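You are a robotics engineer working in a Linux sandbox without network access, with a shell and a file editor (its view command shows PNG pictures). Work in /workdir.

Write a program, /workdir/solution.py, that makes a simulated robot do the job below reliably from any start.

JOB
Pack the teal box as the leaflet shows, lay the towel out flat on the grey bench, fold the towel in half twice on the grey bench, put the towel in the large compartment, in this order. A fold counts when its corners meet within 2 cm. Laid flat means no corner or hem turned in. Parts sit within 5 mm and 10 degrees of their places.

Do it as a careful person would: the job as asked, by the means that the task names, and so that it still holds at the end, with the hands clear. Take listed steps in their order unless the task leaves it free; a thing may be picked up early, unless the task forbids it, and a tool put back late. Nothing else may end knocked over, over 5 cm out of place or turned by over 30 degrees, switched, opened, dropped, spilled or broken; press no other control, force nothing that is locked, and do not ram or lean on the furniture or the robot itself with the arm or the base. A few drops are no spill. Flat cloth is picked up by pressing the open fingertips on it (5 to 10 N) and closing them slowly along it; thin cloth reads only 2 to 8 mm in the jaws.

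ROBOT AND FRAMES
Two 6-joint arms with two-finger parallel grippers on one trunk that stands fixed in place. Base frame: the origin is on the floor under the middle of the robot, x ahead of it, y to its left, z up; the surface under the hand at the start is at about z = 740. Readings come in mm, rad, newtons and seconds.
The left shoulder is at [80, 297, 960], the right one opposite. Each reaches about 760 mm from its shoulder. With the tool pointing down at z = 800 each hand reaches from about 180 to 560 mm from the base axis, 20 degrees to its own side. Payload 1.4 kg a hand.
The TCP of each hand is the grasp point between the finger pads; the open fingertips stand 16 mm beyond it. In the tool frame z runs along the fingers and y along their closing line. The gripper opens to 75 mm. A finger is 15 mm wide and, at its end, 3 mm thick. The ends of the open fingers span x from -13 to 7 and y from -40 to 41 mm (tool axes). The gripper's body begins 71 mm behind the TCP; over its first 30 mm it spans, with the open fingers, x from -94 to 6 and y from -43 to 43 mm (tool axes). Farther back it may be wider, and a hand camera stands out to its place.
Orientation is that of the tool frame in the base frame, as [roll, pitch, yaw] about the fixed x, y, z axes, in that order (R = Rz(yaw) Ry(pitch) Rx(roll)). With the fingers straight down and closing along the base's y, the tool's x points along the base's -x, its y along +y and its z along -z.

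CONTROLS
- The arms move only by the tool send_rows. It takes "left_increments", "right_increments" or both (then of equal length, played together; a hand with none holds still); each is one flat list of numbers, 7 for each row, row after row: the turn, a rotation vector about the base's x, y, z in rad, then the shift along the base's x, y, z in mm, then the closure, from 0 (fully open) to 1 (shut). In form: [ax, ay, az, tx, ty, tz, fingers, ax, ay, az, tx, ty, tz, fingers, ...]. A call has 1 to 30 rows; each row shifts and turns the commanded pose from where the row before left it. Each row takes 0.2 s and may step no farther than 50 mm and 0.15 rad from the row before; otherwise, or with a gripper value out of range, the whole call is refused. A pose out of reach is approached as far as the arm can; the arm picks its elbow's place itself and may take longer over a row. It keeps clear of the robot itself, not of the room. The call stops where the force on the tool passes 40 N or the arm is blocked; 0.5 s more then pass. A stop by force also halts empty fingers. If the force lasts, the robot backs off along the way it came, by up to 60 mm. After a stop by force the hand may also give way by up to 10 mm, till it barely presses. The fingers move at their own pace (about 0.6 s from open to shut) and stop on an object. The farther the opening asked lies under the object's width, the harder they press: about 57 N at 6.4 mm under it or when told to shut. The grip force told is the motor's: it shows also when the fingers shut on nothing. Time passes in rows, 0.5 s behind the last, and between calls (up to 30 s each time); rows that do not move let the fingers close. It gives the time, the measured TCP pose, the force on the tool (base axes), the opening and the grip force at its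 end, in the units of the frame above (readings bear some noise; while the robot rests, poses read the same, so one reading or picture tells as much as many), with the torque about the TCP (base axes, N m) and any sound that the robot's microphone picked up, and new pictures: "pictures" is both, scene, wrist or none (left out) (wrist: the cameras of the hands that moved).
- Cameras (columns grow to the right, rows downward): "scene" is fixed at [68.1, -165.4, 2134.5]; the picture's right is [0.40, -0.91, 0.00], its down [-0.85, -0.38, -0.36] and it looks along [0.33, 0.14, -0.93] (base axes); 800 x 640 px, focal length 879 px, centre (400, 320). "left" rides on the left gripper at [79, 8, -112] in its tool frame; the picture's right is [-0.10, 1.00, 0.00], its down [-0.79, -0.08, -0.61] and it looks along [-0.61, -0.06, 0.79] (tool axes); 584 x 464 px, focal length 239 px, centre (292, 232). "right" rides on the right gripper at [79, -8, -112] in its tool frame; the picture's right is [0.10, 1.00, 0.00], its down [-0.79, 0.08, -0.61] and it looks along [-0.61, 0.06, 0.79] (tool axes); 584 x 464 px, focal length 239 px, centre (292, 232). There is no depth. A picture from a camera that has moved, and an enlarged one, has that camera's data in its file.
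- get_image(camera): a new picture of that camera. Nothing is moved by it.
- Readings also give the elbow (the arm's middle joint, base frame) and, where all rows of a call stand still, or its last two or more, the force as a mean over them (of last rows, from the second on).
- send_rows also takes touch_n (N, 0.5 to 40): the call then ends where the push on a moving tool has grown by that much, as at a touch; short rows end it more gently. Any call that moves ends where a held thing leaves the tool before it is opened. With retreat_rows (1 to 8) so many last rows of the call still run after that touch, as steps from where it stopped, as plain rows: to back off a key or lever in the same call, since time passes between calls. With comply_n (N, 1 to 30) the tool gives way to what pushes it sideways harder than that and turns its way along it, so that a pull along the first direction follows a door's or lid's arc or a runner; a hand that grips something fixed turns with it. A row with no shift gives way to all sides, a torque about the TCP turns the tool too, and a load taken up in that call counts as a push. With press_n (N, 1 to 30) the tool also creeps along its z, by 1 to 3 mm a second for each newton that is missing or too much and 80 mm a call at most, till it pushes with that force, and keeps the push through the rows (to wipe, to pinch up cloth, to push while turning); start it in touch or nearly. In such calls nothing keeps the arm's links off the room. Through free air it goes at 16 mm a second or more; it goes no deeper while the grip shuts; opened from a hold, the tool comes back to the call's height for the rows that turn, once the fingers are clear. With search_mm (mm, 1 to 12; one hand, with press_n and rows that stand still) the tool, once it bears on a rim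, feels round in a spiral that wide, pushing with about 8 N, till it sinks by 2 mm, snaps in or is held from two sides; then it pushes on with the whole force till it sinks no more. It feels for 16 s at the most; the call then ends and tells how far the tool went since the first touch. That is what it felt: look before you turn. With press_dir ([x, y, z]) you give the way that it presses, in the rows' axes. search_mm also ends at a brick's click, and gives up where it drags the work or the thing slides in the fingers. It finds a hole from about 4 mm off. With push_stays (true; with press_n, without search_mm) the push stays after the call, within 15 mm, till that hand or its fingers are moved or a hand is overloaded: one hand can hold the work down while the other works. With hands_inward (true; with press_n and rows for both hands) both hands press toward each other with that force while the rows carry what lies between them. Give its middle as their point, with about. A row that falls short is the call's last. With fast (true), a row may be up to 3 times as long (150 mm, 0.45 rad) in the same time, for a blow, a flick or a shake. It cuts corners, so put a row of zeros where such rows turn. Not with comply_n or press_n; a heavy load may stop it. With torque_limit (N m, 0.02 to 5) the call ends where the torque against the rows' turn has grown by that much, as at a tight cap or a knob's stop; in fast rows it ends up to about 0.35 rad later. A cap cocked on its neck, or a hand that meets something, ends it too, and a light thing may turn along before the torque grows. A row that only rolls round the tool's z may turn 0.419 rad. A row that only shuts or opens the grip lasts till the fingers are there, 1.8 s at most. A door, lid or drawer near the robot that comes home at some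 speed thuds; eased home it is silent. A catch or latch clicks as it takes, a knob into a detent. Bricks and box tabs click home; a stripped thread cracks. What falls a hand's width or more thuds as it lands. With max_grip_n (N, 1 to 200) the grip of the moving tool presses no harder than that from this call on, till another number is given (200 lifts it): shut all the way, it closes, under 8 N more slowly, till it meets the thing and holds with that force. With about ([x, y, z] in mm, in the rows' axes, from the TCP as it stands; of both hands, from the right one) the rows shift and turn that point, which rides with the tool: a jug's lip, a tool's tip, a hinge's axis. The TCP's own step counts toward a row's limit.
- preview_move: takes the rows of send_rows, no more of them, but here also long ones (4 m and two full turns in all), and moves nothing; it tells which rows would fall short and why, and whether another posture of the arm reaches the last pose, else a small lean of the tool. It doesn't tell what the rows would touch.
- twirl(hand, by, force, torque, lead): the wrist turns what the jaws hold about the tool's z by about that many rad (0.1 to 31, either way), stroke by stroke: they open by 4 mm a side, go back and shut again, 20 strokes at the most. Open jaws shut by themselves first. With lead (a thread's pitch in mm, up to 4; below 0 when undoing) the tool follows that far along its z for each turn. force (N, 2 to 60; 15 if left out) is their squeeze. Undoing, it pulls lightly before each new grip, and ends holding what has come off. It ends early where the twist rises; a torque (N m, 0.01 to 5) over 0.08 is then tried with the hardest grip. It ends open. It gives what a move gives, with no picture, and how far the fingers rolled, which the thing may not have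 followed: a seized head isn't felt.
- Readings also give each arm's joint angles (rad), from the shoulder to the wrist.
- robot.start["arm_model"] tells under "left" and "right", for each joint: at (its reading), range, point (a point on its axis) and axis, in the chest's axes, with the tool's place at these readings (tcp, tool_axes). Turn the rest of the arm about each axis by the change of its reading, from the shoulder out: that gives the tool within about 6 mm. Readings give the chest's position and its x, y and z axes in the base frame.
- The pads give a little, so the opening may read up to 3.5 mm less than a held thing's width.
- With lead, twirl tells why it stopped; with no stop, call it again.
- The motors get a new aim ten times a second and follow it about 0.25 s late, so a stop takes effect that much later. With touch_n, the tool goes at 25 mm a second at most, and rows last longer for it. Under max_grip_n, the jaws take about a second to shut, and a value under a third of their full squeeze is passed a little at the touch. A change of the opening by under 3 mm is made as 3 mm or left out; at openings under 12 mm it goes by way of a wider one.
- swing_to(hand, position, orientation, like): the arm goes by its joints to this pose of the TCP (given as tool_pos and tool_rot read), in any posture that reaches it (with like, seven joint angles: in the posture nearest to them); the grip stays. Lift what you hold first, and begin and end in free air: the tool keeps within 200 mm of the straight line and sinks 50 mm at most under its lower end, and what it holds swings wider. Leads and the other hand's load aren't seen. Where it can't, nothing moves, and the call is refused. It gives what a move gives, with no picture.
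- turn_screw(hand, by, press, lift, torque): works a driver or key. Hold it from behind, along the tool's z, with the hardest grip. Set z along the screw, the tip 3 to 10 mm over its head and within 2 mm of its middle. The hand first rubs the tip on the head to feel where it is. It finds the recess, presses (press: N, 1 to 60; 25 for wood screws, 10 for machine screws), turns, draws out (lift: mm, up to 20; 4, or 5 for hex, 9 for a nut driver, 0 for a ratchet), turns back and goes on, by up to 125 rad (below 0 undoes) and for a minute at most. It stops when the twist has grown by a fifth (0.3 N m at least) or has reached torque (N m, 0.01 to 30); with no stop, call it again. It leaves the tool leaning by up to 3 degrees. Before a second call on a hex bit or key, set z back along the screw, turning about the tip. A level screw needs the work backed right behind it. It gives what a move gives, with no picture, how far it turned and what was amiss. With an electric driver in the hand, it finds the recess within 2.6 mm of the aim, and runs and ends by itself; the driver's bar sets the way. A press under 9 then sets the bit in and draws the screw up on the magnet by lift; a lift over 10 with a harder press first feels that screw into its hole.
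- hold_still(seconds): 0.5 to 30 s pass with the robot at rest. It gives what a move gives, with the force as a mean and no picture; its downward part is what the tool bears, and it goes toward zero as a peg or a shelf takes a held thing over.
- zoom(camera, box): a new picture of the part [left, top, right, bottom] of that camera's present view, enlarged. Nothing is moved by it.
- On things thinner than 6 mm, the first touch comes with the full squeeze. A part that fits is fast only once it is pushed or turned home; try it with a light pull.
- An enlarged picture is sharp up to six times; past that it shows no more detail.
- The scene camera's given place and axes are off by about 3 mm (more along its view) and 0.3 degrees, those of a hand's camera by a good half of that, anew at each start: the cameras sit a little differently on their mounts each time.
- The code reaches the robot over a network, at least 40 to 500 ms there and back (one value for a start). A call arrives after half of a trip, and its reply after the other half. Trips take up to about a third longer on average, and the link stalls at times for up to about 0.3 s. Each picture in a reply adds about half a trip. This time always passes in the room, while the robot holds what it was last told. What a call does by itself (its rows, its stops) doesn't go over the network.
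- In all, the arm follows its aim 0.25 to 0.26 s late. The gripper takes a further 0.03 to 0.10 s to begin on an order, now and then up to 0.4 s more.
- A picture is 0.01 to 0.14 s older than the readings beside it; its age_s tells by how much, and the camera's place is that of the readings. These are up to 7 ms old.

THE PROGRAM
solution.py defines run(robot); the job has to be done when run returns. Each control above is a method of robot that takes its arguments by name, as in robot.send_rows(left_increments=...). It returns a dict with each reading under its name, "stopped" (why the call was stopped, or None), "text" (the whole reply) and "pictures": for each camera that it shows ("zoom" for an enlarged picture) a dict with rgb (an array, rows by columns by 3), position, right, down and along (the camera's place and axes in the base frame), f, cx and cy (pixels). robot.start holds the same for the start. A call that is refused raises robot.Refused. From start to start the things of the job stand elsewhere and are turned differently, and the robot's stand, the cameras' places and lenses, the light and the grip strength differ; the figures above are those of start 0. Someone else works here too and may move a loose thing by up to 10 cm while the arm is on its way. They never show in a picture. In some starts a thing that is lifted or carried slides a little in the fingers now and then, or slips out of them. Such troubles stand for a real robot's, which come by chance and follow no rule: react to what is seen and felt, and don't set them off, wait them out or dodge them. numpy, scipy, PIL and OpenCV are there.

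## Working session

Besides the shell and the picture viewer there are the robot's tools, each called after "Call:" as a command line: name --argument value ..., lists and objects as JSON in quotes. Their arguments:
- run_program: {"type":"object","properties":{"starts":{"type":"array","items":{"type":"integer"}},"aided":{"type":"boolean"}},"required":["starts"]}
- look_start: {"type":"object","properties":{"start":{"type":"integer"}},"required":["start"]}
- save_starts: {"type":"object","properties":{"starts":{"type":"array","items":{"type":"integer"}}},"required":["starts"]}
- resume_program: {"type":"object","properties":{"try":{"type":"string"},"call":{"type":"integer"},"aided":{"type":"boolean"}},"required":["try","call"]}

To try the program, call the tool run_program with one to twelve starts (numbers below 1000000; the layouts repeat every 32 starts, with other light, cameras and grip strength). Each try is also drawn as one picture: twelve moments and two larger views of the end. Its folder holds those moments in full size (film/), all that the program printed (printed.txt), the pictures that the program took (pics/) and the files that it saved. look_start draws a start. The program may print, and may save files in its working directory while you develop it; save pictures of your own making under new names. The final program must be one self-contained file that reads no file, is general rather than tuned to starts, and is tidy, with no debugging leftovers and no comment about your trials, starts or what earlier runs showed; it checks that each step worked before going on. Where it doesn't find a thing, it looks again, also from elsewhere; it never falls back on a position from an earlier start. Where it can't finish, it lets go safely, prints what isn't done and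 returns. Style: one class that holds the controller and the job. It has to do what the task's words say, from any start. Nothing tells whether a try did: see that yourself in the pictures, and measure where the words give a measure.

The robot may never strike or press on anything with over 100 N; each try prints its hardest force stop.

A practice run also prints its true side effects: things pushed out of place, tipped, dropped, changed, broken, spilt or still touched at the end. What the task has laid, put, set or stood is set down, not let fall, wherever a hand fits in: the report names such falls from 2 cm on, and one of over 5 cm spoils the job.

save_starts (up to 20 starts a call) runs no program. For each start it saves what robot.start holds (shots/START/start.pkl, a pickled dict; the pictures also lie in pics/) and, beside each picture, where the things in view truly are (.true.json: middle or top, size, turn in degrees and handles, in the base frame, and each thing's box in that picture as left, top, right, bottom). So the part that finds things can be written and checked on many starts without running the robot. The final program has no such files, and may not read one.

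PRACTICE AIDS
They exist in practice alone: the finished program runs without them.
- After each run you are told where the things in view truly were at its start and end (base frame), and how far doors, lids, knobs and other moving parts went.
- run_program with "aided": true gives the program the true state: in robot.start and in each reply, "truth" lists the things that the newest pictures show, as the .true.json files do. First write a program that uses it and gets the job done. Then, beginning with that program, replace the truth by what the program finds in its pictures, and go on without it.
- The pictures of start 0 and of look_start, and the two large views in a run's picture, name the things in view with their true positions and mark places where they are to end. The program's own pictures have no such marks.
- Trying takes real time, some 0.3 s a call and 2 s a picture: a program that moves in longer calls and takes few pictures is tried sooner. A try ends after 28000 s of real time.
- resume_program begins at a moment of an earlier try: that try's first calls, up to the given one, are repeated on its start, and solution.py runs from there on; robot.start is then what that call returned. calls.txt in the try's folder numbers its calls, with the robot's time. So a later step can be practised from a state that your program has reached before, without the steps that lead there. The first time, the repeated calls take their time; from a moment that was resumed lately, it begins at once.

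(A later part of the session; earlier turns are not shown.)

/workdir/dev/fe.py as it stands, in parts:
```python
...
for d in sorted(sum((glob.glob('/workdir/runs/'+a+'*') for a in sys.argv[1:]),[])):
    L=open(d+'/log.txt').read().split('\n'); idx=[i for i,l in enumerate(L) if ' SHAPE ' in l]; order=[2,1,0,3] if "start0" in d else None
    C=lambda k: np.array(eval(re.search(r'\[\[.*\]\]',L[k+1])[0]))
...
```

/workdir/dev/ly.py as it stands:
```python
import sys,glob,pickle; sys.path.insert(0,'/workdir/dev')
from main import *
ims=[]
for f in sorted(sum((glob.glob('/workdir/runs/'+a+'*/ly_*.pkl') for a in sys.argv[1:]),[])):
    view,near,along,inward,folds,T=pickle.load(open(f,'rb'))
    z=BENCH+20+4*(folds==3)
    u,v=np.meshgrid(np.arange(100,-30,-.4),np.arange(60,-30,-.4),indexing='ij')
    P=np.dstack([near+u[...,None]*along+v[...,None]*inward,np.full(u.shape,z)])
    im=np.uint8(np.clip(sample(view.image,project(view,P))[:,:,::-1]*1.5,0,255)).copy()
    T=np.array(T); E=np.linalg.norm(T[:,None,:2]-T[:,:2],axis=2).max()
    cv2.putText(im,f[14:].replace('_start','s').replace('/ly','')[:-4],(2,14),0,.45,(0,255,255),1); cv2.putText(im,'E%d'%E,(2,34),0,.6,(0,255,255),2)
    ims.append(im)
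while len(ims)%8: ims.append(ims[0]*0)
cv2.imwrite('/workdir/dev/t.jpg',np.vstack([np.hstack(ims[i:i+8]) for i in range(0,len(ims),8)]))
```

```bash
cd /workdir; sed -i 's/order=\[2,1,0,3\] if "start0" in d else None/order=None/' dev/fe.py; python dev/fe.py 051 | cut -c1-130; python dev/ly.py 051
```

```text
051_start12 1000 F1 top-bottom L (-13,-5) R (-5,8) ['5.9', '3.7'] [] 0.49 [150. 300.] D329 [4, 8, 8, 
            1052 F2 (-5,-14) (-18,5) (-13,3) E23 ['6.5'] ['73.59 32.79'] [] 0.24 [148. 160.] D205 [14, 14, 1
            1086 ST (-7,-15) (-15,-3) (-9,-3) E16 ['8.1'] ['74.25 46.63'] [] 0.24 [151. 153.] D204 [10, 10, 6
051_start14 1262 F1 top-bottom L (-7,-7) R (2,-1) ['3.5', '3.5'] [] 0.48 [147. 300.] D330 [5, 5, 5, 
            1312 F2 (-8,-17) (-12,-13) (-14,-11) E18 ['5.9'] ['74.34 25.95'] [] 0.24 [149. 154.] D206 [6, 7, 7, 
            1350 ST (-3,-17) (-7,-10) (-8,-6) E17 ['7.8'] ['72.11 41.65'] [] 0.23 [149. 150.] D205 [7, 4, 5, 
051_start15 2951 F1 top-bottom L (-5,-1) R (6,9) ['3.4', '2.5'] [] 0.47 [146. 300.] D328 [6, 6, 6, 
            3003 F2 (-4,-19) (-8,4) (-3,0) E23 ['6.8'] ['70.56 35.45'] [] 0.24 [147. 160.] D211 [5, 14, 14
            3039 ST (-2,-23) (-8,-7) (0,-9) E23 ['7.8'] ['70.4 41.96'] [] 0.24 [151. 154.] D208 [10, 10, 1
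051_start17 1065 F1 top-bottom L (-10,-14) R (8,3) ['3.4', '3.4'] [] 0.49 [157. 298.] D329 [28, 12, 2
051_start17 2388 F1 top-bottom L (-5,-11) R (1,-1) ['3.6', '4.8'] [] 0.49 [149. 300.] D331 [8, 8, 3, 
            2458 F2 (1,-12) (-3,-8) (-3,-5) E12 ['6.2'] ['72.34 36.06'] [] 0.24 [145. 153.] D208 [4, 4, 5, 
            2497 ST (1,-12) (1,-11) (0,-6) E12 ['7.8'] ['67.15 40.68'] [] 0.24 [145. 154.] D204 [5, 8, 8, 
051_start18 1181 F1 top-bottom L (-2,-9) R (-11,4) ['5.4', '3.2'] [] 0.48 [148. 299.] D330 [5, 3, 3, 
            1239 F2 (6,-14) (-3,-2) (8,-6) E15 ['6.6'] ['72.79 35.58'] [] 0.24 [147. 156.] D209 [3, 7, 8, 
            1280 ST (1,-14) (-9,-6) (-2,-6) E14 ['8.4'] ['71.07 42.59'] [] 0.24 [151. 154.] D206 [5, 9, 9, 
051_start19 916 F1 top-bottom L (0,-5) R (-3,1) ['3.7', '3.2'] [] 0.48 [148. 300.] D329 [4, 4, 4, 
            971 F2 (4,-15) (-4,6) (-2,6) E22 ['6.9'] ['71.37 35.67'] [] 0.24 [147. 159.] D205 [6, 10, 16
            1005 ST (3,-13) (-4,5) (-1,6) E19 ['8.5'] ['69.33 41.42'] [] 0.23 [150. 153.] D206 [9, 10, 10
051_start20 1081 F1 top-bottom L (-2,-19) R (0,6) ['3.8', '2.4'] [] 0.47 [146. 298.] D328 [4, 4, 4, 
            1138 F2 (2,-16) (3,-10) (5,-9) E16 ['6.8'] ['70.08 36.09'] [] 0.23 [145. 153.] D205 [9, 12, 12
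            1172 ST (3,-13) (2,-10) (4,-7) E13 ['8.1'] ['67.39 42.34'] [] 0.23 [144. 147.] D207 [4, 4, 2, 
051_start22 1222 F1 top-bottom L (7,-3) R (-6,6) ['2.3', '2.9'] [] 0.48 [149. 300.] D330 [3, 8, 8, 
            1276 F2 (9,-12) (-5,3) (1,-2) E20 ['6.8'] ['71.15 35.28'] [] 0.25 [155. 155.] D206 [7, 14, 14
            1310 ST (8,-14) (-9,-1) (-6,-1) E21 ['8.4'] ['73.52 36.74'] [] 0.25 [152. 159.] D208 [11, 11, 1
051_start23 1200 F1 top-bottom L (-4,-5) R (-8,3) ['3.7', '5.3'] [] 0.48 [147. 297.] D329 [6, 6, 2, 
            1260 F2 (-1,-14) (-6,7) (1,5) E21 ['8.4'] ['71.15 32.17'] [] 0.24 [148. 158.] D211 [6, 16, 16
            1299 ST (2,-17) (-3,4) (5,-7) E21 ['7.8'] ['70.84 40.43'] [] 0.23 [148. 149.] D209 [11, 6, 5,
051_start24 3519 F1 top-bottom L (3,-5) R (1,3) ['3.4', '3.'] [] 0.48 [148. 298.] D330 [3, 3, 3, 
            3577 F2 (9,-15) (9,-10) (8,-11) E17 ['3.8'] ['77.67 25.73'] [] 0.24 [151. 152.] D210 [9, 9, 10,
            3615 ST (8,-13) (4,-11) (1,-14) E15 ['8.4'] ['71.56 36.86'] [] 0.24 [149. 149.] D210 [5, 5, 3, 
```

View /workdir/dev/t.jpg

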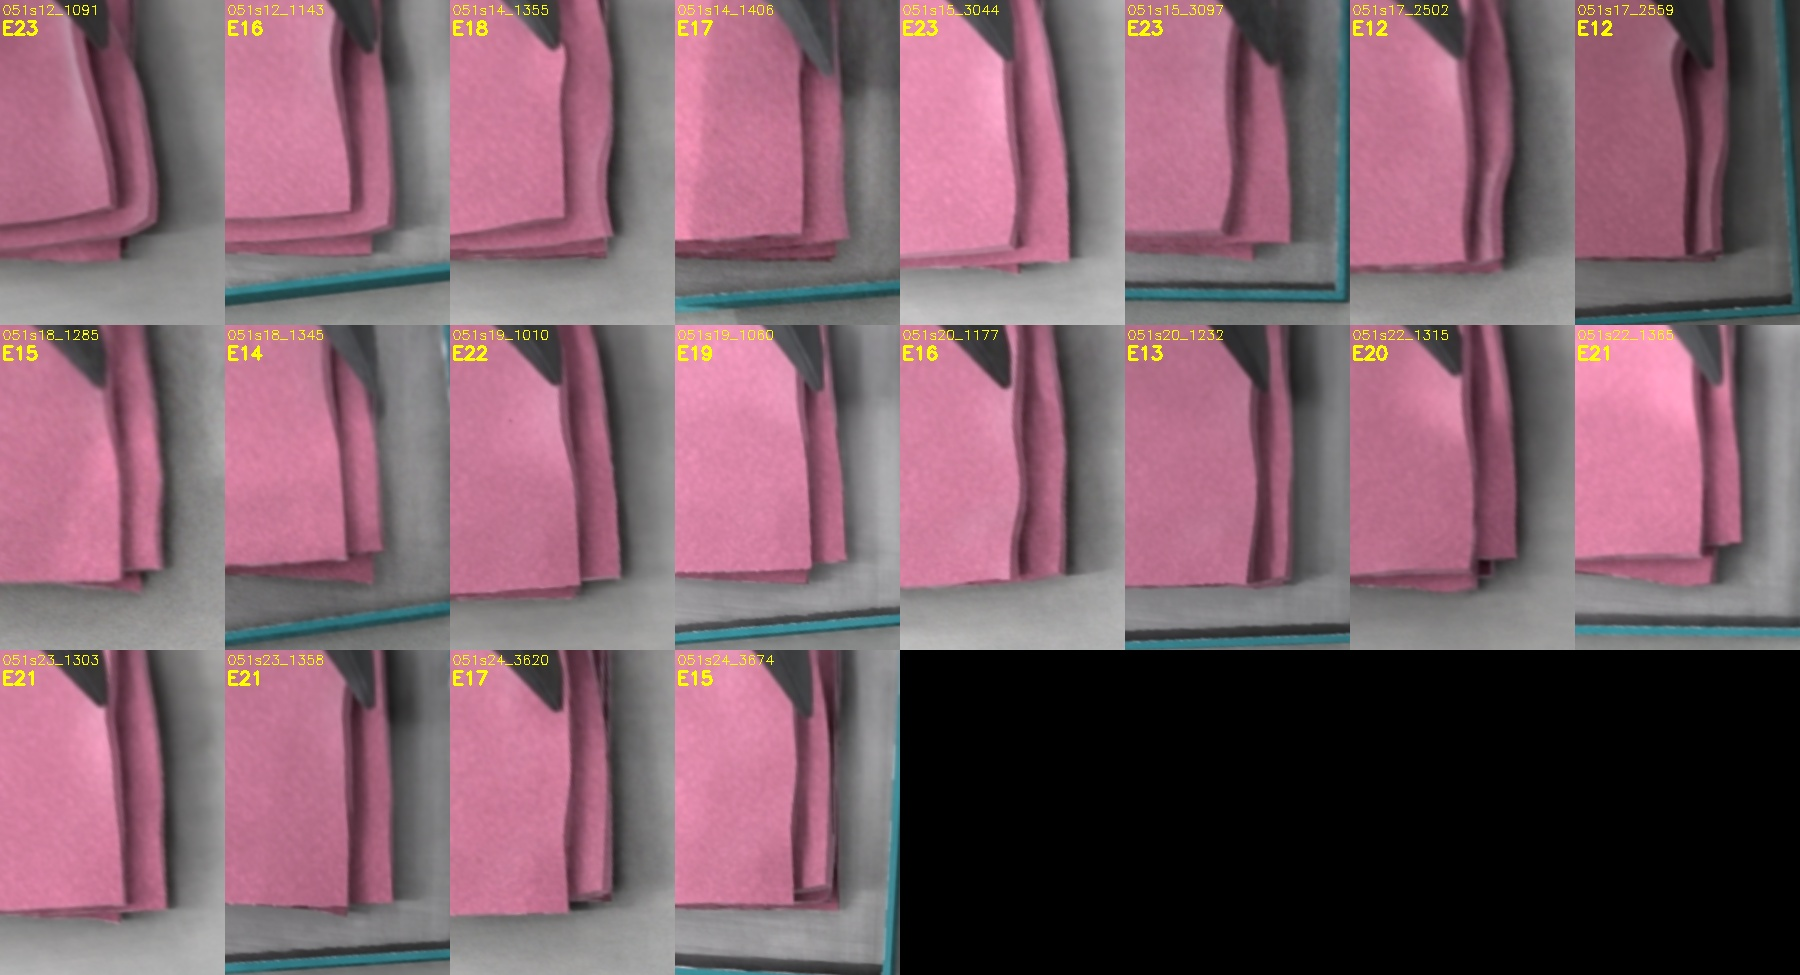

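```bash
cd /workdir; wc -l src/*.py; cat src/h_towel.py
```

```text
    66 src/a_head.py
   304 src/b_geom.py
   315 src/c_vis.py
    76 src/d_cloth.py
   126 src/d_plan.py
   213 src/e_ctl.py
   269 src/f_see.py
   245 src/g_pack.py
   475 src/h_towel.py
     8 src/z_run.py
  2097 total

    # ------------------------------------------------------------ handling cloth

    def work_area(self):
        """The free bench beside the box: its near and far limit, the middle y of a lane across it
        and the y at which the towel is laid out and folded."""
        (x, y), left = self.site, self.box.pose[1, 3]
        return Record(near=max(x - 175, PLATE_FRONT + 58), far=x + 215,
                      lane=np.clip(0, y - 465, left - 360), fold=np.clip(-50, y - 510, left - 330))

    def see_towel(self):
        """The towel's shape. To a slanting scene camera raised cloth looks larger than it is, so
        a hand camera then looks from above as well."""
        self.park()
        area, above = self.work_area(), None
        middle = np.array([area.near + 150, area.lane, BENCH])
        if unit(self.scene.pose[:3, 3] - middle)[2] < 0.85:
            arm = self.arms['right' if self.scene.pose[1, 3] > area.lane else 'left']
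            self.travel({arm.hand: self.hand_pose(arm, middle + (-60, 0.3 * arm.base[1], 340), 0, 20,
                                                  upright=10)})
            above = self.hand_view(arm, arm.gains)
            self.csnap(arm)  #dbg
            self.park()
        corner, size = np.round(self.site) - (240, 760), np.array([520, 950])
        view = self.scene_view(rectangle(*(corner + size / 2), *(size - 80), BENCH))
        shape = (towel_shape(view, corner, tuple(size), above)
                 or self.look_around(lambda other: towel_shape(other, MAP_CORNER, (800, 1500))))
        self.sketch(view, shape)  #dbg
        if shape is None:
            raise Setback('the towel is not in sight')
        return shape

    def sketch(self, view=None, shape=None, tag=''):  #dbg
        import os, pickle; os.makedirs('ov', exist_ok=True)  #dbg
        corner, size = np.round(self.box.pose[:2, 3]) - (240, 660), (500, 780)  #dbg
        view = view or self.scene_view(rectangle(*(corner + np.divide(size, 2)), *size, BENCH))  #dbg
        im = np.uint8(np.clip(top_view(view, view.image, corner, size, 1.0, 743)[::-1, ::-1, ::-1] * 1.35, 0, 255)).copy()  #dbg
        px = lambda p: (int(size[1] - 1 - p[1] + corner[1]), int(size[0] - 1 - p[0] + corner[0]))  #dbg
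        T = next((t for t in self.truth or [] if t['name'] == 'towel'), None)  #dbg
        if shape: cv2.polylines(im, [np.int32([px(c) for c in shape.corners])], True, (255, 255, 0), 1); tag = f'{shape.share:.2f} {shape.size.round()} D{shape.span:.0f}'; self.note('SHAPE', tag, [round(s.miss) for s in sides_of(shape)], round(apex_of(shape)[1]))  #dbg
        for i, c in enumerate(T['own_corners'] if T else []):  #dbg
            u = px(cast(view, project(view, np.array(c)), 743)); cv2.circle(im, u, 3, (0, 255, 0), -1); cv2.putText(im, str(i), u, 0, .7, (0, 255, 0), 2)  #dbg
        if T: self.note('TOWEL', np.int32(T['own_corners']).tolist(), T['lies_open'], T['top_z'])  #dbg
        cv2.putText(im, f"{self.reply['t']:.0f} {tag}", (3, 34), 0, 1.2, (0, 255, 255), 3); cv2.imwrite(f"ov/{self.reply['t']:06.1f}t.jpg", im)  #dbg
        if shape: pickle.dump({k: v for k, v in vars(self).items() if k not in ('robot', 'reply', 'scene')}, open(f"st_{self.reply['t']:.0f}.pkl", 'wb'))  #dbg

    def hand_pose(self, arm, tip, yaw=None, freedom=0, lean=0.0, upright=45):
        """A pose in reach and clear of the box, with the fingertips at tip.

        Its heading is within freedom degrees of yaw, and the fingers lean to the left by lean.
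        """
        tip = np.array(tip, float)
        yaw = heading(tip - arm.base) if yaw is None else yaw
        most = np.interp(tip[2], (BENCH + 10, BENCH + 90), (55, 100))
        turns, tilts = np.array(list(itertools.product(range(-freedom, freedom + 1, 10),
                                                       np.arange(-20, most, 5)))).T
        tools = np.array([level_pose(*tip, yaw + turn * DEG) @ pose(turn=rotation((lean, 0, 0)))
                          @ tool_pose((0, 0, 0), 0, tilt * DEG) @ pose(-TIP)
                          for turn, tilt in zip(turns, tilts)])
        q = joints_for(arm, tools)
        room = slack(arm, q) / DEG
        points = hand_points(50) @ tools[:, :3, :3].transpose(0, 2, 1) + tools[:, None, :3, 3]
        heights = heights_at(self.obstacles, points)
        heights[points[..., 0] < PLATE_FRONT + 15] = PLATE_TOP + 10
        touching = ((heights > BENCH + 10) & (points[..., 2] < heights + 8)).any(1)
        cost = ((turns / 30) ** 2 + (tilts / upright) ** 2 + 2 * (q[:, 4] - np.pi / 2) ** 2
                + (q[:, 5] / 2) ** 2 + np.maximum(12 - room, 0) ** 2 / 12 + 15 * touching
                + 100 * (room < 2))
        if cost.min() > 100:
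            raise Setback(f'the {arm.hand} hand does not reach the towel there')
        return tools[cost.argmin()]

    def tip(self, arm):
        return transform(self.tool(arm), TIP)

    def carry(self, ways, step=20.0):
        """Take the hands that hold cloth through their lists of poses, in step with each other."""
        paths = {hand: [] for hand in ways}
        tools = [[self.tool(self.arms[hand]), *way] for hand, way in ways.items()]
        for legs in zip(*(zip(way, way[1:]) for way in tools)):
            count = max(len(line(start @ pose(TIP), end @ pose(TIP), step)) for start, end in legs)
            for hand, leg in zip(ways, legs):
                paths[hand] += tip_line(self.arms[hand], *leg, count)
        self.move(paths)
        self.note('carried', *[np.r_[self.tip(self.arms[h]), self.tip(self.arms[h]) - transform(w[-1], TIP), self.arms[h].width].round(1) for h, w in ways.items()])  #dbg
        if any(self.arms[hand].width < THINNEST for hand in ways):
            raise Setback('the towel slipped out of the fingers')

    def corner_seen(self, arm, guess, outward, thickness=LAYER):
        """Where the hand camera sees the corner near guess that sticks out in these directions.

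        One direction gives the very tip; two give the point where the two edges meet.
        """
        outward, corner = np.array(outward), np.round(guess) - 60
        view = self.hand_view(arm, arm.gains)
        points = np.argwhere(towel_mask(view, corner, (121, 121), thickness)) + corner
        points = points[np.linalg.norm(points - guess, axis=1) < 60]
        found = points[(points @ outward.sum(0)).argsort()[-4:]].mean(0) if len(points) > 80 else None
        im = cv2.resize(np.uint8(np.clip(view.image[:, :, ::-1] * 1.3, 0, 255)), None, fx=1, fy=1)  #dbg
        for p, c in ((guess, (255, 255, 0)), (guess if found is None else found, (0, 255, 255))): cv2.circle(im, tuple(np.int32(project(view, np.r_[p, 743]).clip(-999, 999))), 4, c, 2)  #dbg
        cv2.imwrite(f"ov/{self.reply['t']:06.1f}{arm.hand[0]}h.jpg", im[::-1, ::-1])  #dbg
        if found is None or len(outward) == 2 and np.linalg.norm(found - guess) > 50:
            raise Setback('the towel is not where it was')
        if len(outward) == 2:
            near = points[np.linalg.norm(points - found, axis=1) < 25]
            found = np.percentile(near @ outward.T, 99, axis=0) @ outward
        self.note('corner', arm.hand, found, found - guess)  #dbg
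        return found

    def press(self, hands, openings, slide=(0, 0)):
        """Press the fingertips down and slide the hands while the fingers go through the openings."""
        step = np.divide(slide, len(openings))
        rows = [value for opening in openings for value in (0, 0, 0, *step, 0, 1 - opening / OPEN)]
        self.read(self.robot.send_rows(**{hand + '_increments': rows for hand in hands},
                                       press_n=PINCH_FORCE, press_dir=[0, 0, -1], max_grip_n=200))
        self.note('press', *[np.r_[self.tip(self.arms[h]), self.arms[h].width, self.reply[h + '_ft_force'][2]].round(1) for h in hands], self.reply['stopped'])  #dbg

    def pinch(self, tools, thickness=LAYER, slide=(0, 0)):
        """Press the open fingers on the cloth and shut them; returns where they first touched."""
        arms = [self.arms[hand] for hand in tools]
        for arm in arms:
            above = shifted(tools[arm.hand], UP * (thickness + 6))
            self.approach(arm, above, 3.0, TIP, tries=2)
            if np.linalg.norm(gap(above, self.tool(arm))[3:5]) > 10:
                raise Setback(f'the {arm.hand} hand does not get to the towel')
        for _ in range(3):
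            self.press(tools, [arms[0].opening] * 8)
            if min(self.reply[hand + '_ft_force'][2] for hand in tools) > 0.7 * PINCH_FORCE:
                break
        touches = [self.tip(arm)[:2] for arm in arms]
        self.press(tools, [*np.linspace(arms[0].opening, 0, 8)[1:], 0], slide)
        if self.reply['stopped']:
            self.press(tools, [0, 0])
        for arm in arms:
            arm.opening = 0.0
            self.anchor(arm)
        if min(arm.width for arm in arms) < THINNEST:
            self.misses += 1
            raise Setback('the fingers did not catch the towel')
        return touches

    def take_corners(self, grips, opening, thickness=LAYER):
        """Pinch the towel at corners. A grip has the corner, its outward directions, the shift
        from it to the fingertips, the heading and how far that may be missed."""
        tools = {}
        for hand, (corner, _, shift, yaw, freedom) in grips.items():
            arm = self.arms[hand]
            arm.opening = opening
            tools[hand] = self.hand_pose(arm, (*(corner + shift), BENCH + 3), yaw, freedom)
        self.travel({hand: shifted(tool, UP * 55) for hand, tool in tools.items()})
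        for hand, (corner, outward, *_) in grips.items():
            seen = self.corner_seen(self.arms[hand], corner, outward, thickness)
            tools[hand] = shifted(tools[hand], np.r_[seen - corner, 0])
        self.pinch(tools, thickness)

    def take_tips(self, tips):
        """Scoop up all layers at these tips, given by hand; after a miss, farther in."""
        depth, grips = (26, 38)[self.misses % 2], {}
        for hand, tip in tips.items():
            yaw = lined_up(tip.inward, heading(tip.point - self.arms[hand].base[:2]))
            grips[hand] = (tip.point, [-tip.inward], depth * tip.inward, yaw, 90)
        self.take_corners(grips, 64.0)

    def take_hem(self, side, freedom=0):
        """Pinch both ends of a hem, closing along it; returns the span that draws it taut."""
        along = unit(side.ends[0] - side.ends[1])
        self.take_corners({hand: (end, [-side.inward, sign * along], 4 * side.inward - 15 * sign * along,
                                  lined_up(side.inward, 0), freedom)
                           for (hand, sign), end in zip(SIDES.items(), side.ends)}, 46.0)
        return np.linalg.norm(np.subtract(*map(self.tip, self.arms.values()))) + 24

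    def take_middle(self, arm, shape):
        """Pinch the towel anywhere, for want of a tip that can be got at."""
        spot = shape.points[np.linalg.norm(shape.points - shape.centre, axis=1).argmin()]
        tool, arm.opening = self.hand_pose(arm, (*spot, BENCH + 3), None, 90), 70.0
        self.travel({arm.hand: shifted(tool, UP * 75)})
        self.pinch({arm.hand: tool}, 40)

    def hem_way(self, span, y, places, turns=(0, 0), freedom=0):
        """Poses for both hands that hold a hem across the bench at these places (x, z)."""
        return {hand: [self.hand_pose(self.arms[hand], (x, y + sign * span / 2, z), turn,
                                      max(freedom, 10 * (z > BENCH + 200))) for x, z in places]
                for (hand, sign), turn in zip(SIDES.items(), turns)}

    def lift_hem(self, span, y, x, turns=(0, 0), freedom=0):
        """Lift what both hands hold until it hangs free, above the place (x, y)."""
        start = np.mean([self.tip(arm)[0] for arm in self.arms.values()])
        way = self.hem_way(span, y, [((start + x) / 2, BENCH + 220), (x, BENCH + 320)], turns, freedom)
        self.carry({hand: [shifted(self.tool(self.arms[hand]), UP * 45), *way[hand]] for hand in way}, 25)

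    def hem_turns(self):
        """The hands' headings once the line between them is turned to run across the bench."""
        turn = heading(np.subtract(*map(self.tip, self.arms.values()))) - np.pi / 2
        return [wrap(heading(-self.tool(arm)[:, 0]) - turn) for arm in self.arms.values()]

    def release(self, hands, opening=36.0):
        self.set_fingers({hand: opening for hand in hands}, 2)
        tools = {hand: self.tool(self.arms[hand]) for hand in hands}
        self.move({hand: line(tool, shifted(tool, lift_of(tool)), 12) for hand, tool in tools.items()})

    def drop_towel(self):
        """Free the hands; what they still hold is first lowered to the bench."""
        area = self.work_area()
        holding = [arm for arm in self.arms.values() if arm.opening == 0 and arm.width > THINNEST
                   and self.tip(arm)[2] > BENCH + 45]
        with contextlib.suppress(Setback):
            ways = {}
            for arm in holding:
                x, y, z = self.tip(arm)
                x, y = np.clip((x, y), (area.near + 80, area.lane - 190), (area.far - 130, area.lane + 190))
                if len(holding) == 1 and z > BENCH + 160:
                    y = area.lane
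                ways[arm.hand] = [self.hand_pose(arm, (x, y, height), None, 90)
                                  for height in (z, BENCH + 30)]
            if ways:
                self.carry(ways)
        with contextlib.suppress(Setback):
            self.release([hand for hand, arm in self.arms.items() if arm.opening == 0] or HANDS, 50.0)

    # ------------------------------------------------------------ laying out and folding

    def draw_out(self, shape):
        """Hang the towel from one tip and draw it across the bench: its far end is a corner."""
        area = self.work_area()
        away = shape.centre if self.last_grip is None else self.last_grip
        tip = tip_at(shape, shape.outline[np.linalg.norm(shape.outline - away, axis=1).argmax()])
        self.tries['tip'] += 1
        awkward = self.tries['tip'] > 3 or self.in_box(tip.point) or self.in_box(shape.centre)
        hand = 'left' if (shape.centre if awkward else tip.point)[1] > area.lane / 2 else 'right'
        arm, sign, x = self.arms[hand], SIDES[hand], area.near + 120
        self.folds = self.last_grip = None
        if awkward:
            self.tries['tip'] = 0
            self.take_middle(arm, shape)
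        else:
            self.take_tips({hand: tip})
        self.tries.clear()
        reach = np.sqrt(HIGH_REACH ** 2 - (x - arm.base[0]) ** 2)
        start = area.lane - sign * min(235, reach - abs(arm.base[1] - area.lane))
        end, here = area.lane + sign * 215, self.tip(arm)
        places = [(*here[:2], BENCH + 110), (*(here[:2] + shape.centre) / 2, BENCH + 300)]
        places += [(x, start + share * (end - start), BENCH + z) for share, z in (
            (0.02, 440), (0.02, 412), (0.27, 365), (0.6, 220), (0.88, 60), (1, 10))]
        way = [self.hand_pose(arm, place, None, 20) for place in places]
        self.carry({hand: way[:3]}, 28)
        self.carry({hand: way[3:]}, 25)
        self.last_grip = self.tip(arm)[:2]
        self.release([hand], 50.0)

    def take_pair(self, shape, points):
        points = sorted(points, key=lambda point: -point[1])
        self.take_tips({hand: tip_at(shape, point) for hand, point in zip(HANDS, points)})

    def lay_triangle(self, shape):
        """Stretch the towel between two opposite corners and lay it down folded along that line."""
        area = self.work_area()
        self.take_pair(shape, shape.ends)
        turns, x, span = self.hem_turns(), area.near + 50, 378
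        self.lift_hem(span, area.lane, x + 20, turns, 60)
        self.carry(self.hem_way(span, area.lane, [(x, BENCH + 230), (x + 135, BENCH + 90),
                                                  (x + 235, BENCH + 12)], turns, 60))
        self.release(HANDS)

    def lay_open(self, span, inward, freedom, comb=False):
        """Lift the towel by the hem that is held and lay it down, drawing it over the bench.

        To comb it, it is first drawn the other way, face down, so that a flap on top falls open.
        """
        area, turns = self.work_area(), self.hem_turns()
        nearest = max(area.near - 45, PLATE_FRONT + 60)
        ways = [(min(area.far - 5, HIGH_REACH), area.near + 12), (nearest, min(nearest + 360, area.far - 5))]
        if left_of(inward) @ np.subtract(*map(self.tip, self.arms.values()))[:2] < 0:
            ways.reverse()
        laying, combing = ([(start + share * (end - start), BENCH + z) for share, z in LAYING]
                           for start, end in ways)
        places = combing[:7] + [(combing[8][0], BENCH + 150)] + laying if comb else laying
        self.lift_hem(span, area.fold, places[0][0], turns, freedom)
        while getattr(self, 'stepwise', 0) and len(places) > 2: self.sketch(tag='way'); self.carry(self.hem_way(span, area.fold, places[1:2], turns, freedom), 18); places = places[1:]  #dbg
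        self.carry(self.hem_way(span, area.fold, places[1:], turns, freedom), 18)
        self.release(HANDS)

    def open_triangle(self, shape, apex):
        """Take a side of the triangle by its very edge, so as to catch one layer at the apex."""
        sides = [side_between(shape, end, apex) for end in shape.ends]
        sides.sort(key=lambda side: abs(side.length - TOWEL) - 100 * abs(side.inward[0]))
        side = sides[self.tries['triangle'] % 2 if abs(sides[1].inward[0]) > 0.55 else 0]
        self.tries['triangle'] += 1
        span = self.take_hem(side, 20)
        if self.arms[HANDS[np.linalg.norm(side.ends - apex, axis=1).argmin()]].width > TWO_LAYERS:
            raise Setback('the fingers caught two layers')
        self.lay_open(span, side.inward, 20, comb=True)

    def spread_out(self, shape):
        """Take the towel one step nearer to lying flat."""
        apex, height = apex_of(shape)
        tries, mostly_open = self.tries, shape.share > 0.68
        stretched = shape.span > 375 and not mostly_open
        if mostly_open and tries['open'] < 5:
            wanted = (-1, 1)[tries['open'] % 3 == 1]
            side = min((side for side in sides_of(shape) if abs(side.inward[0]) > 0.6),
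                       key=lambda side: side.miss - 14 * wanted * side.inward[0])
            tries['open'] += 1
            self.note('ACT', 'open%d%s' % (np.sign(side.inward[0]), 'p' * int(side.miss >= 22)))  #dbg
            if side.miss < 22:
                self.lay_open(self.take_hem(side, 20), side.inward, 20, comb=shape.share < 0.8)
            else:
                self.take_pair(shape, side.ends)
                self.lay_open(264, side.inward, 180, comb=shape.share < 0.8)
        elif stretched and height > 160 and tries['triangle'] < 2:
            self.note('ACT', 'tri')  #dbg
            self.open_triangle(shape, apex)
        elif (stretched and np.ptp(shape.ends[:, 1]) > 200 and tries['diagonal'] < 2
              and tries['triangle'] < 2):
            tries['diagonal'] += 1
            self.note('ACT', 'diag')  #dbg
            self.lay_triangle(shape)
        else:
            self.note('ACT', 'draw')  #dbg
            self.draw_out(shape)

    def fold_once(self, shape):
        """Lay the far half down away from the robot, and bring the held hem back over it."""
        area = self.work_area()
        span = self.take_hem(max(sides_of(shape), key=lambda side: side.inward[0]))
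        x, y = max(area.near - 60, PLATE_FRONT + 55), area.fold
        self.lift_hem(span, y, x)
        places = [(x + ahead, BENCH + z) for ahead, z in (
            (10, 305), (60, 272), (125, 232), (215, 175), (300, 90), (235, 95), (180, 74))]
        self.carry(self.hem_way(span, y, places), 15)
        corners = [self.corner_seen(self.arms[hand], np.array([x + 110, y + sign * TOWEL / 2]),
                                    [(-1, 0), (0, sign)]) for hand, sign in SIDES.items()]
        middle, along = np.mean(corners, 0) - (0, 2), unit(corners[0] - corners[1])
        inward = -left_of(along)
        if abs(np.linalg.norm(corners[0] - corners[1]) - TOWEL) > 25:
            raise Setback('the lower half of the towel does not lie flat')
        self.carry({hand: [self.hand_pose(self.arms[hand], (*(
            middle + sign * along * (span / 2 - 5) + ahead * inward), BENCH + z), heading(inward))
            for ahead, z in ((45, 52), (8, 38), (4, 20))] for hand, sign in SIDES.items()}, 6)
        self.release(HANDS, 30.0)

    def take_edge(self, arm, side, layers, opening):
        """Pinch all layers in the middle of a side, with the outer finger on the bench.

        Returns where the inner finger came down: along the side from its near end, and inward.
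        """
        near, far = sorted(side.ends, key=lambda end: end[0])
        along, thickness = unit(far - near), layers * LAYER
        arm.opening = opening
        self.travel({arm.hand: self.hand_pose(arm, (*(near + 40 * along), BENCH + 75), heading(along), 40)})
        corner = self.corner_seen(arm, near, [-along, -side.inward], thickness)
        spot = corner + (side.length / 2 - 3) * along + (opening / 2 - 12) * side.inward
        lean = np.sign(left_of(along) @ side.inward) * (4 + 1.5 * layers) * DEG
        tool = self.hand_pose(arm, (*spot, BENCH + 3), heading(along), 0, lean, 25)
        self.glide(arm, shifted(tool, UP * 50))
        touch = self.pinch({arm.hand: tool}, thickness + 4, side.inward * (34 - 4 * layers))[0] - corner
        return touch @ along, touch @ side.inward + opening / 2

    def layer_spread(self, arm, shape):
        """How far the lower layers stick out from under the top one at the four corners."""
        side = max(sides_of(shape), key=lambda side: side.inward[1])
        near, far = sorted(side.ends, key=lambda end: end[0])
        along = unit(far - near)
        spot = near + 55 * along - 45 * side.inward
        arm.opening = OPEN
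        self.travel({arm.hand: self.hand_pose(arm, (*spot, BENCH + 75), heading(along), 20, upright=10)})
        view = self.hand_view(arm, arm.gains)
        import pickle; pickle.dump((view, near, along, side.inward, self.folds, next((t['own_corners'] for t in self.truth or [] if t['name'] == 'towel'), None)), open(f"ly_{self.reply['t']:.0f}.pkl", 'wb')); self.csnap(arm)  #dbg
        return 0

    def fold_twice(self, shape):
        """Turn the left end of the folded towel over onto its right end."""
        arm = self.arms['right']
        ends = sorted(sides_of(shape), key=lambda side: side.length)[:2]
        left, right = sorted(ends, key=lambda side: side.inward[1])
        inward, along = left.inward, left_of(left.inward)
        aside, depth = self.take_edge(arm, left, 2, 48.0)
        self.note('material', aside, depth)  #dbg
        start, corner = self.tip(arm)[:2], min(right.ends, key=lambda end: end[0])
        offset = (aside + 6) * along - (depth - 3) * inward

        def arc(places):
            return {arm.hand: [self.hand_pose(arm, (*(start + share * (corner + offset - start)), BENCH + z),
                                              heading(along), 0, lean * DEG, 12) for share, z, lean in places]}

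        self.carry(arc([(0.07, 32, 0), (0.3, 75, 7), (0.5, 90, 15), (0.78, 75, 22)]), 12)
        corner = self.corner_seen(arm, corner, [-along, inward], 2 * LAYER)
        self.carry(arc([(0.92, 55, 25), (1, 38, 25)]), 8)
        self.release([arm.hand], 40.0)
        outer = self.corner_seen(arm, corner, [-along, inward], 2 * LAYER) - corner
        self.note('OUTER', outer @ along, outer @ inward)  #dbg

    def stow(self, shape):
        """Draw the folded towel by its spine over the box's wall into the large compartment.

        All layers trail taut behind the fingers, so they stay in line.
        """
        arm = self.arms['left']
        side = min(sides_of(shape), key=lambda side: side.inward[1])
        aside, depth = self.take_edge(arm, side, 4, 50.0)
        self.note('material', aside, depth)  #dbg
        here = self.tip(arm)
        way = [self.hand_pose(arm, here + (*(ahead * side.inward), z), heading(left_of(side.inward)))
               for ahead, z in ((0, 35), (-20, 75))]
        end = self.box.pose @ pose((LARGE_X + aside + 5 - side.length / 2, 0, FLOOR))
        way += [self.hand_pose(arm, transform(end, (0, y, z)), heading(end[:, 0]), 0, 0, 15)
                for y, z in ((-190, 95), (-90, 105), (-30, 95), (15, 65), (38, 42), (52, 26))]
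        self.carry({arm.hand: way[:4]}, 10); self.sketch(tag='wall'); self.csnap(arm); way = way[4:]  #dbg
        self.carry({arm.hand: way}, 10)
        self.csnap(arm)  #dbg
        self.release([arm.hand], 44.0)

    def csnap(self, arm):  #dbg
        cv2.imwrite(f"ov/{self.reply['t']:06.1f}{arm.hand[0]}z.jpg", cv2.convertScaleAbs(self.robot.get_image(camera=arm.hand)['pictures'][arm.hand]['rgb'][::-1, ::-1, ::-1], alpha=1.3))  #dbg

    def in_box(self, point):
        local = transform(np.linalg.inv(self.box.pose), (*point, BENCH))
        return (np.abs(local[:2]) < np.array(BOX_SIZE[:2]) / 2).all()

    def is_stowed(self, shape):
        """Whether the towel lies folded within the walls of the large compartment."""
        local = transform(np.linalg.inv(self.box.pose), np.c_[shape.corners, np.zeros(4)])
        self.note('STOWED?', local[:, :2].T - [[LARGE_X], [0]])  #dbg
        return (np.abs(local[:, :2] - (LARGE_X, 0)).max() < BOX_SIZE[1] / 2
                and 120 < shape.size[0] and shape.size[1] < FOLDED_SIZES[2][1][1])

    def towel_step(self, shape):
        """Take the step that is due by the looks of the towel; returns whether none is left."""
        if self.folds in (2, 3): self.layer_spread(self.arms['left' if self.folds == 3 else 'right'], shape); self.park()  #dbg
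        if is_folded(shape, 0):
            self.folds = 0
        elif self.folds == 3 and self.is_stowed(shape):
            return True
        elif self.folds not in (1, 2) or not is_folded(shape, self.folds):
            self.folds = None
        self.tries[self.folds] += 1
        self.note('STEP', self.folds, dict(self.tries))  #dbg
        if self.in_box(shape.centre) or self.folds is not None and self.tries[self.folds] > 3:
            self.draw_out(shape)
        elif self.folds is None:
            self.spread_out(shape)
        else:
            (self.fold_once, self.fold_twice, self.stow)[self.folds](shape)
            self.folds += 1
        return False

    def do_towel(self, steps=100):
        self.obstacles = grown(height_map(self.known(), np.zeros(MAP_SHAPE), slope=60), 8)
        for _ in range(steps):
            try:
                if self.towel_step(self.see_towel()):
                    return
            except Setback as setback:
                print(setback)
                self.note('SETBACK', setback)  #dbg
                self.drop_towel()
        raise Setback('the towel does not lie folded in the box')

    # ------------------------------------------------------------ the whole job

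    def work(self):
        steps = [('packing the box', self.pack), ('folding and stowing the towel', self.do_towel),
                 ('the last check of the box', self.pack)]
        try:
            for arm in self.arms.values():
                self.anchor(arm)
            while steps:
                steps[0][1]()
                steps.pop(0)
            print('Done: the box is packed and the folded towel lies in it.')
        except (Setback, self.robot.Refused) as reason:
            print(f"Not done: {', '.join(name for name, _ in steps)} ({reason}).")
            with contextlib.suppress(Setback, self.robot.Refused):
                for arm in self.arms.values():
                    self.put_back(arm)
                self.park()
```

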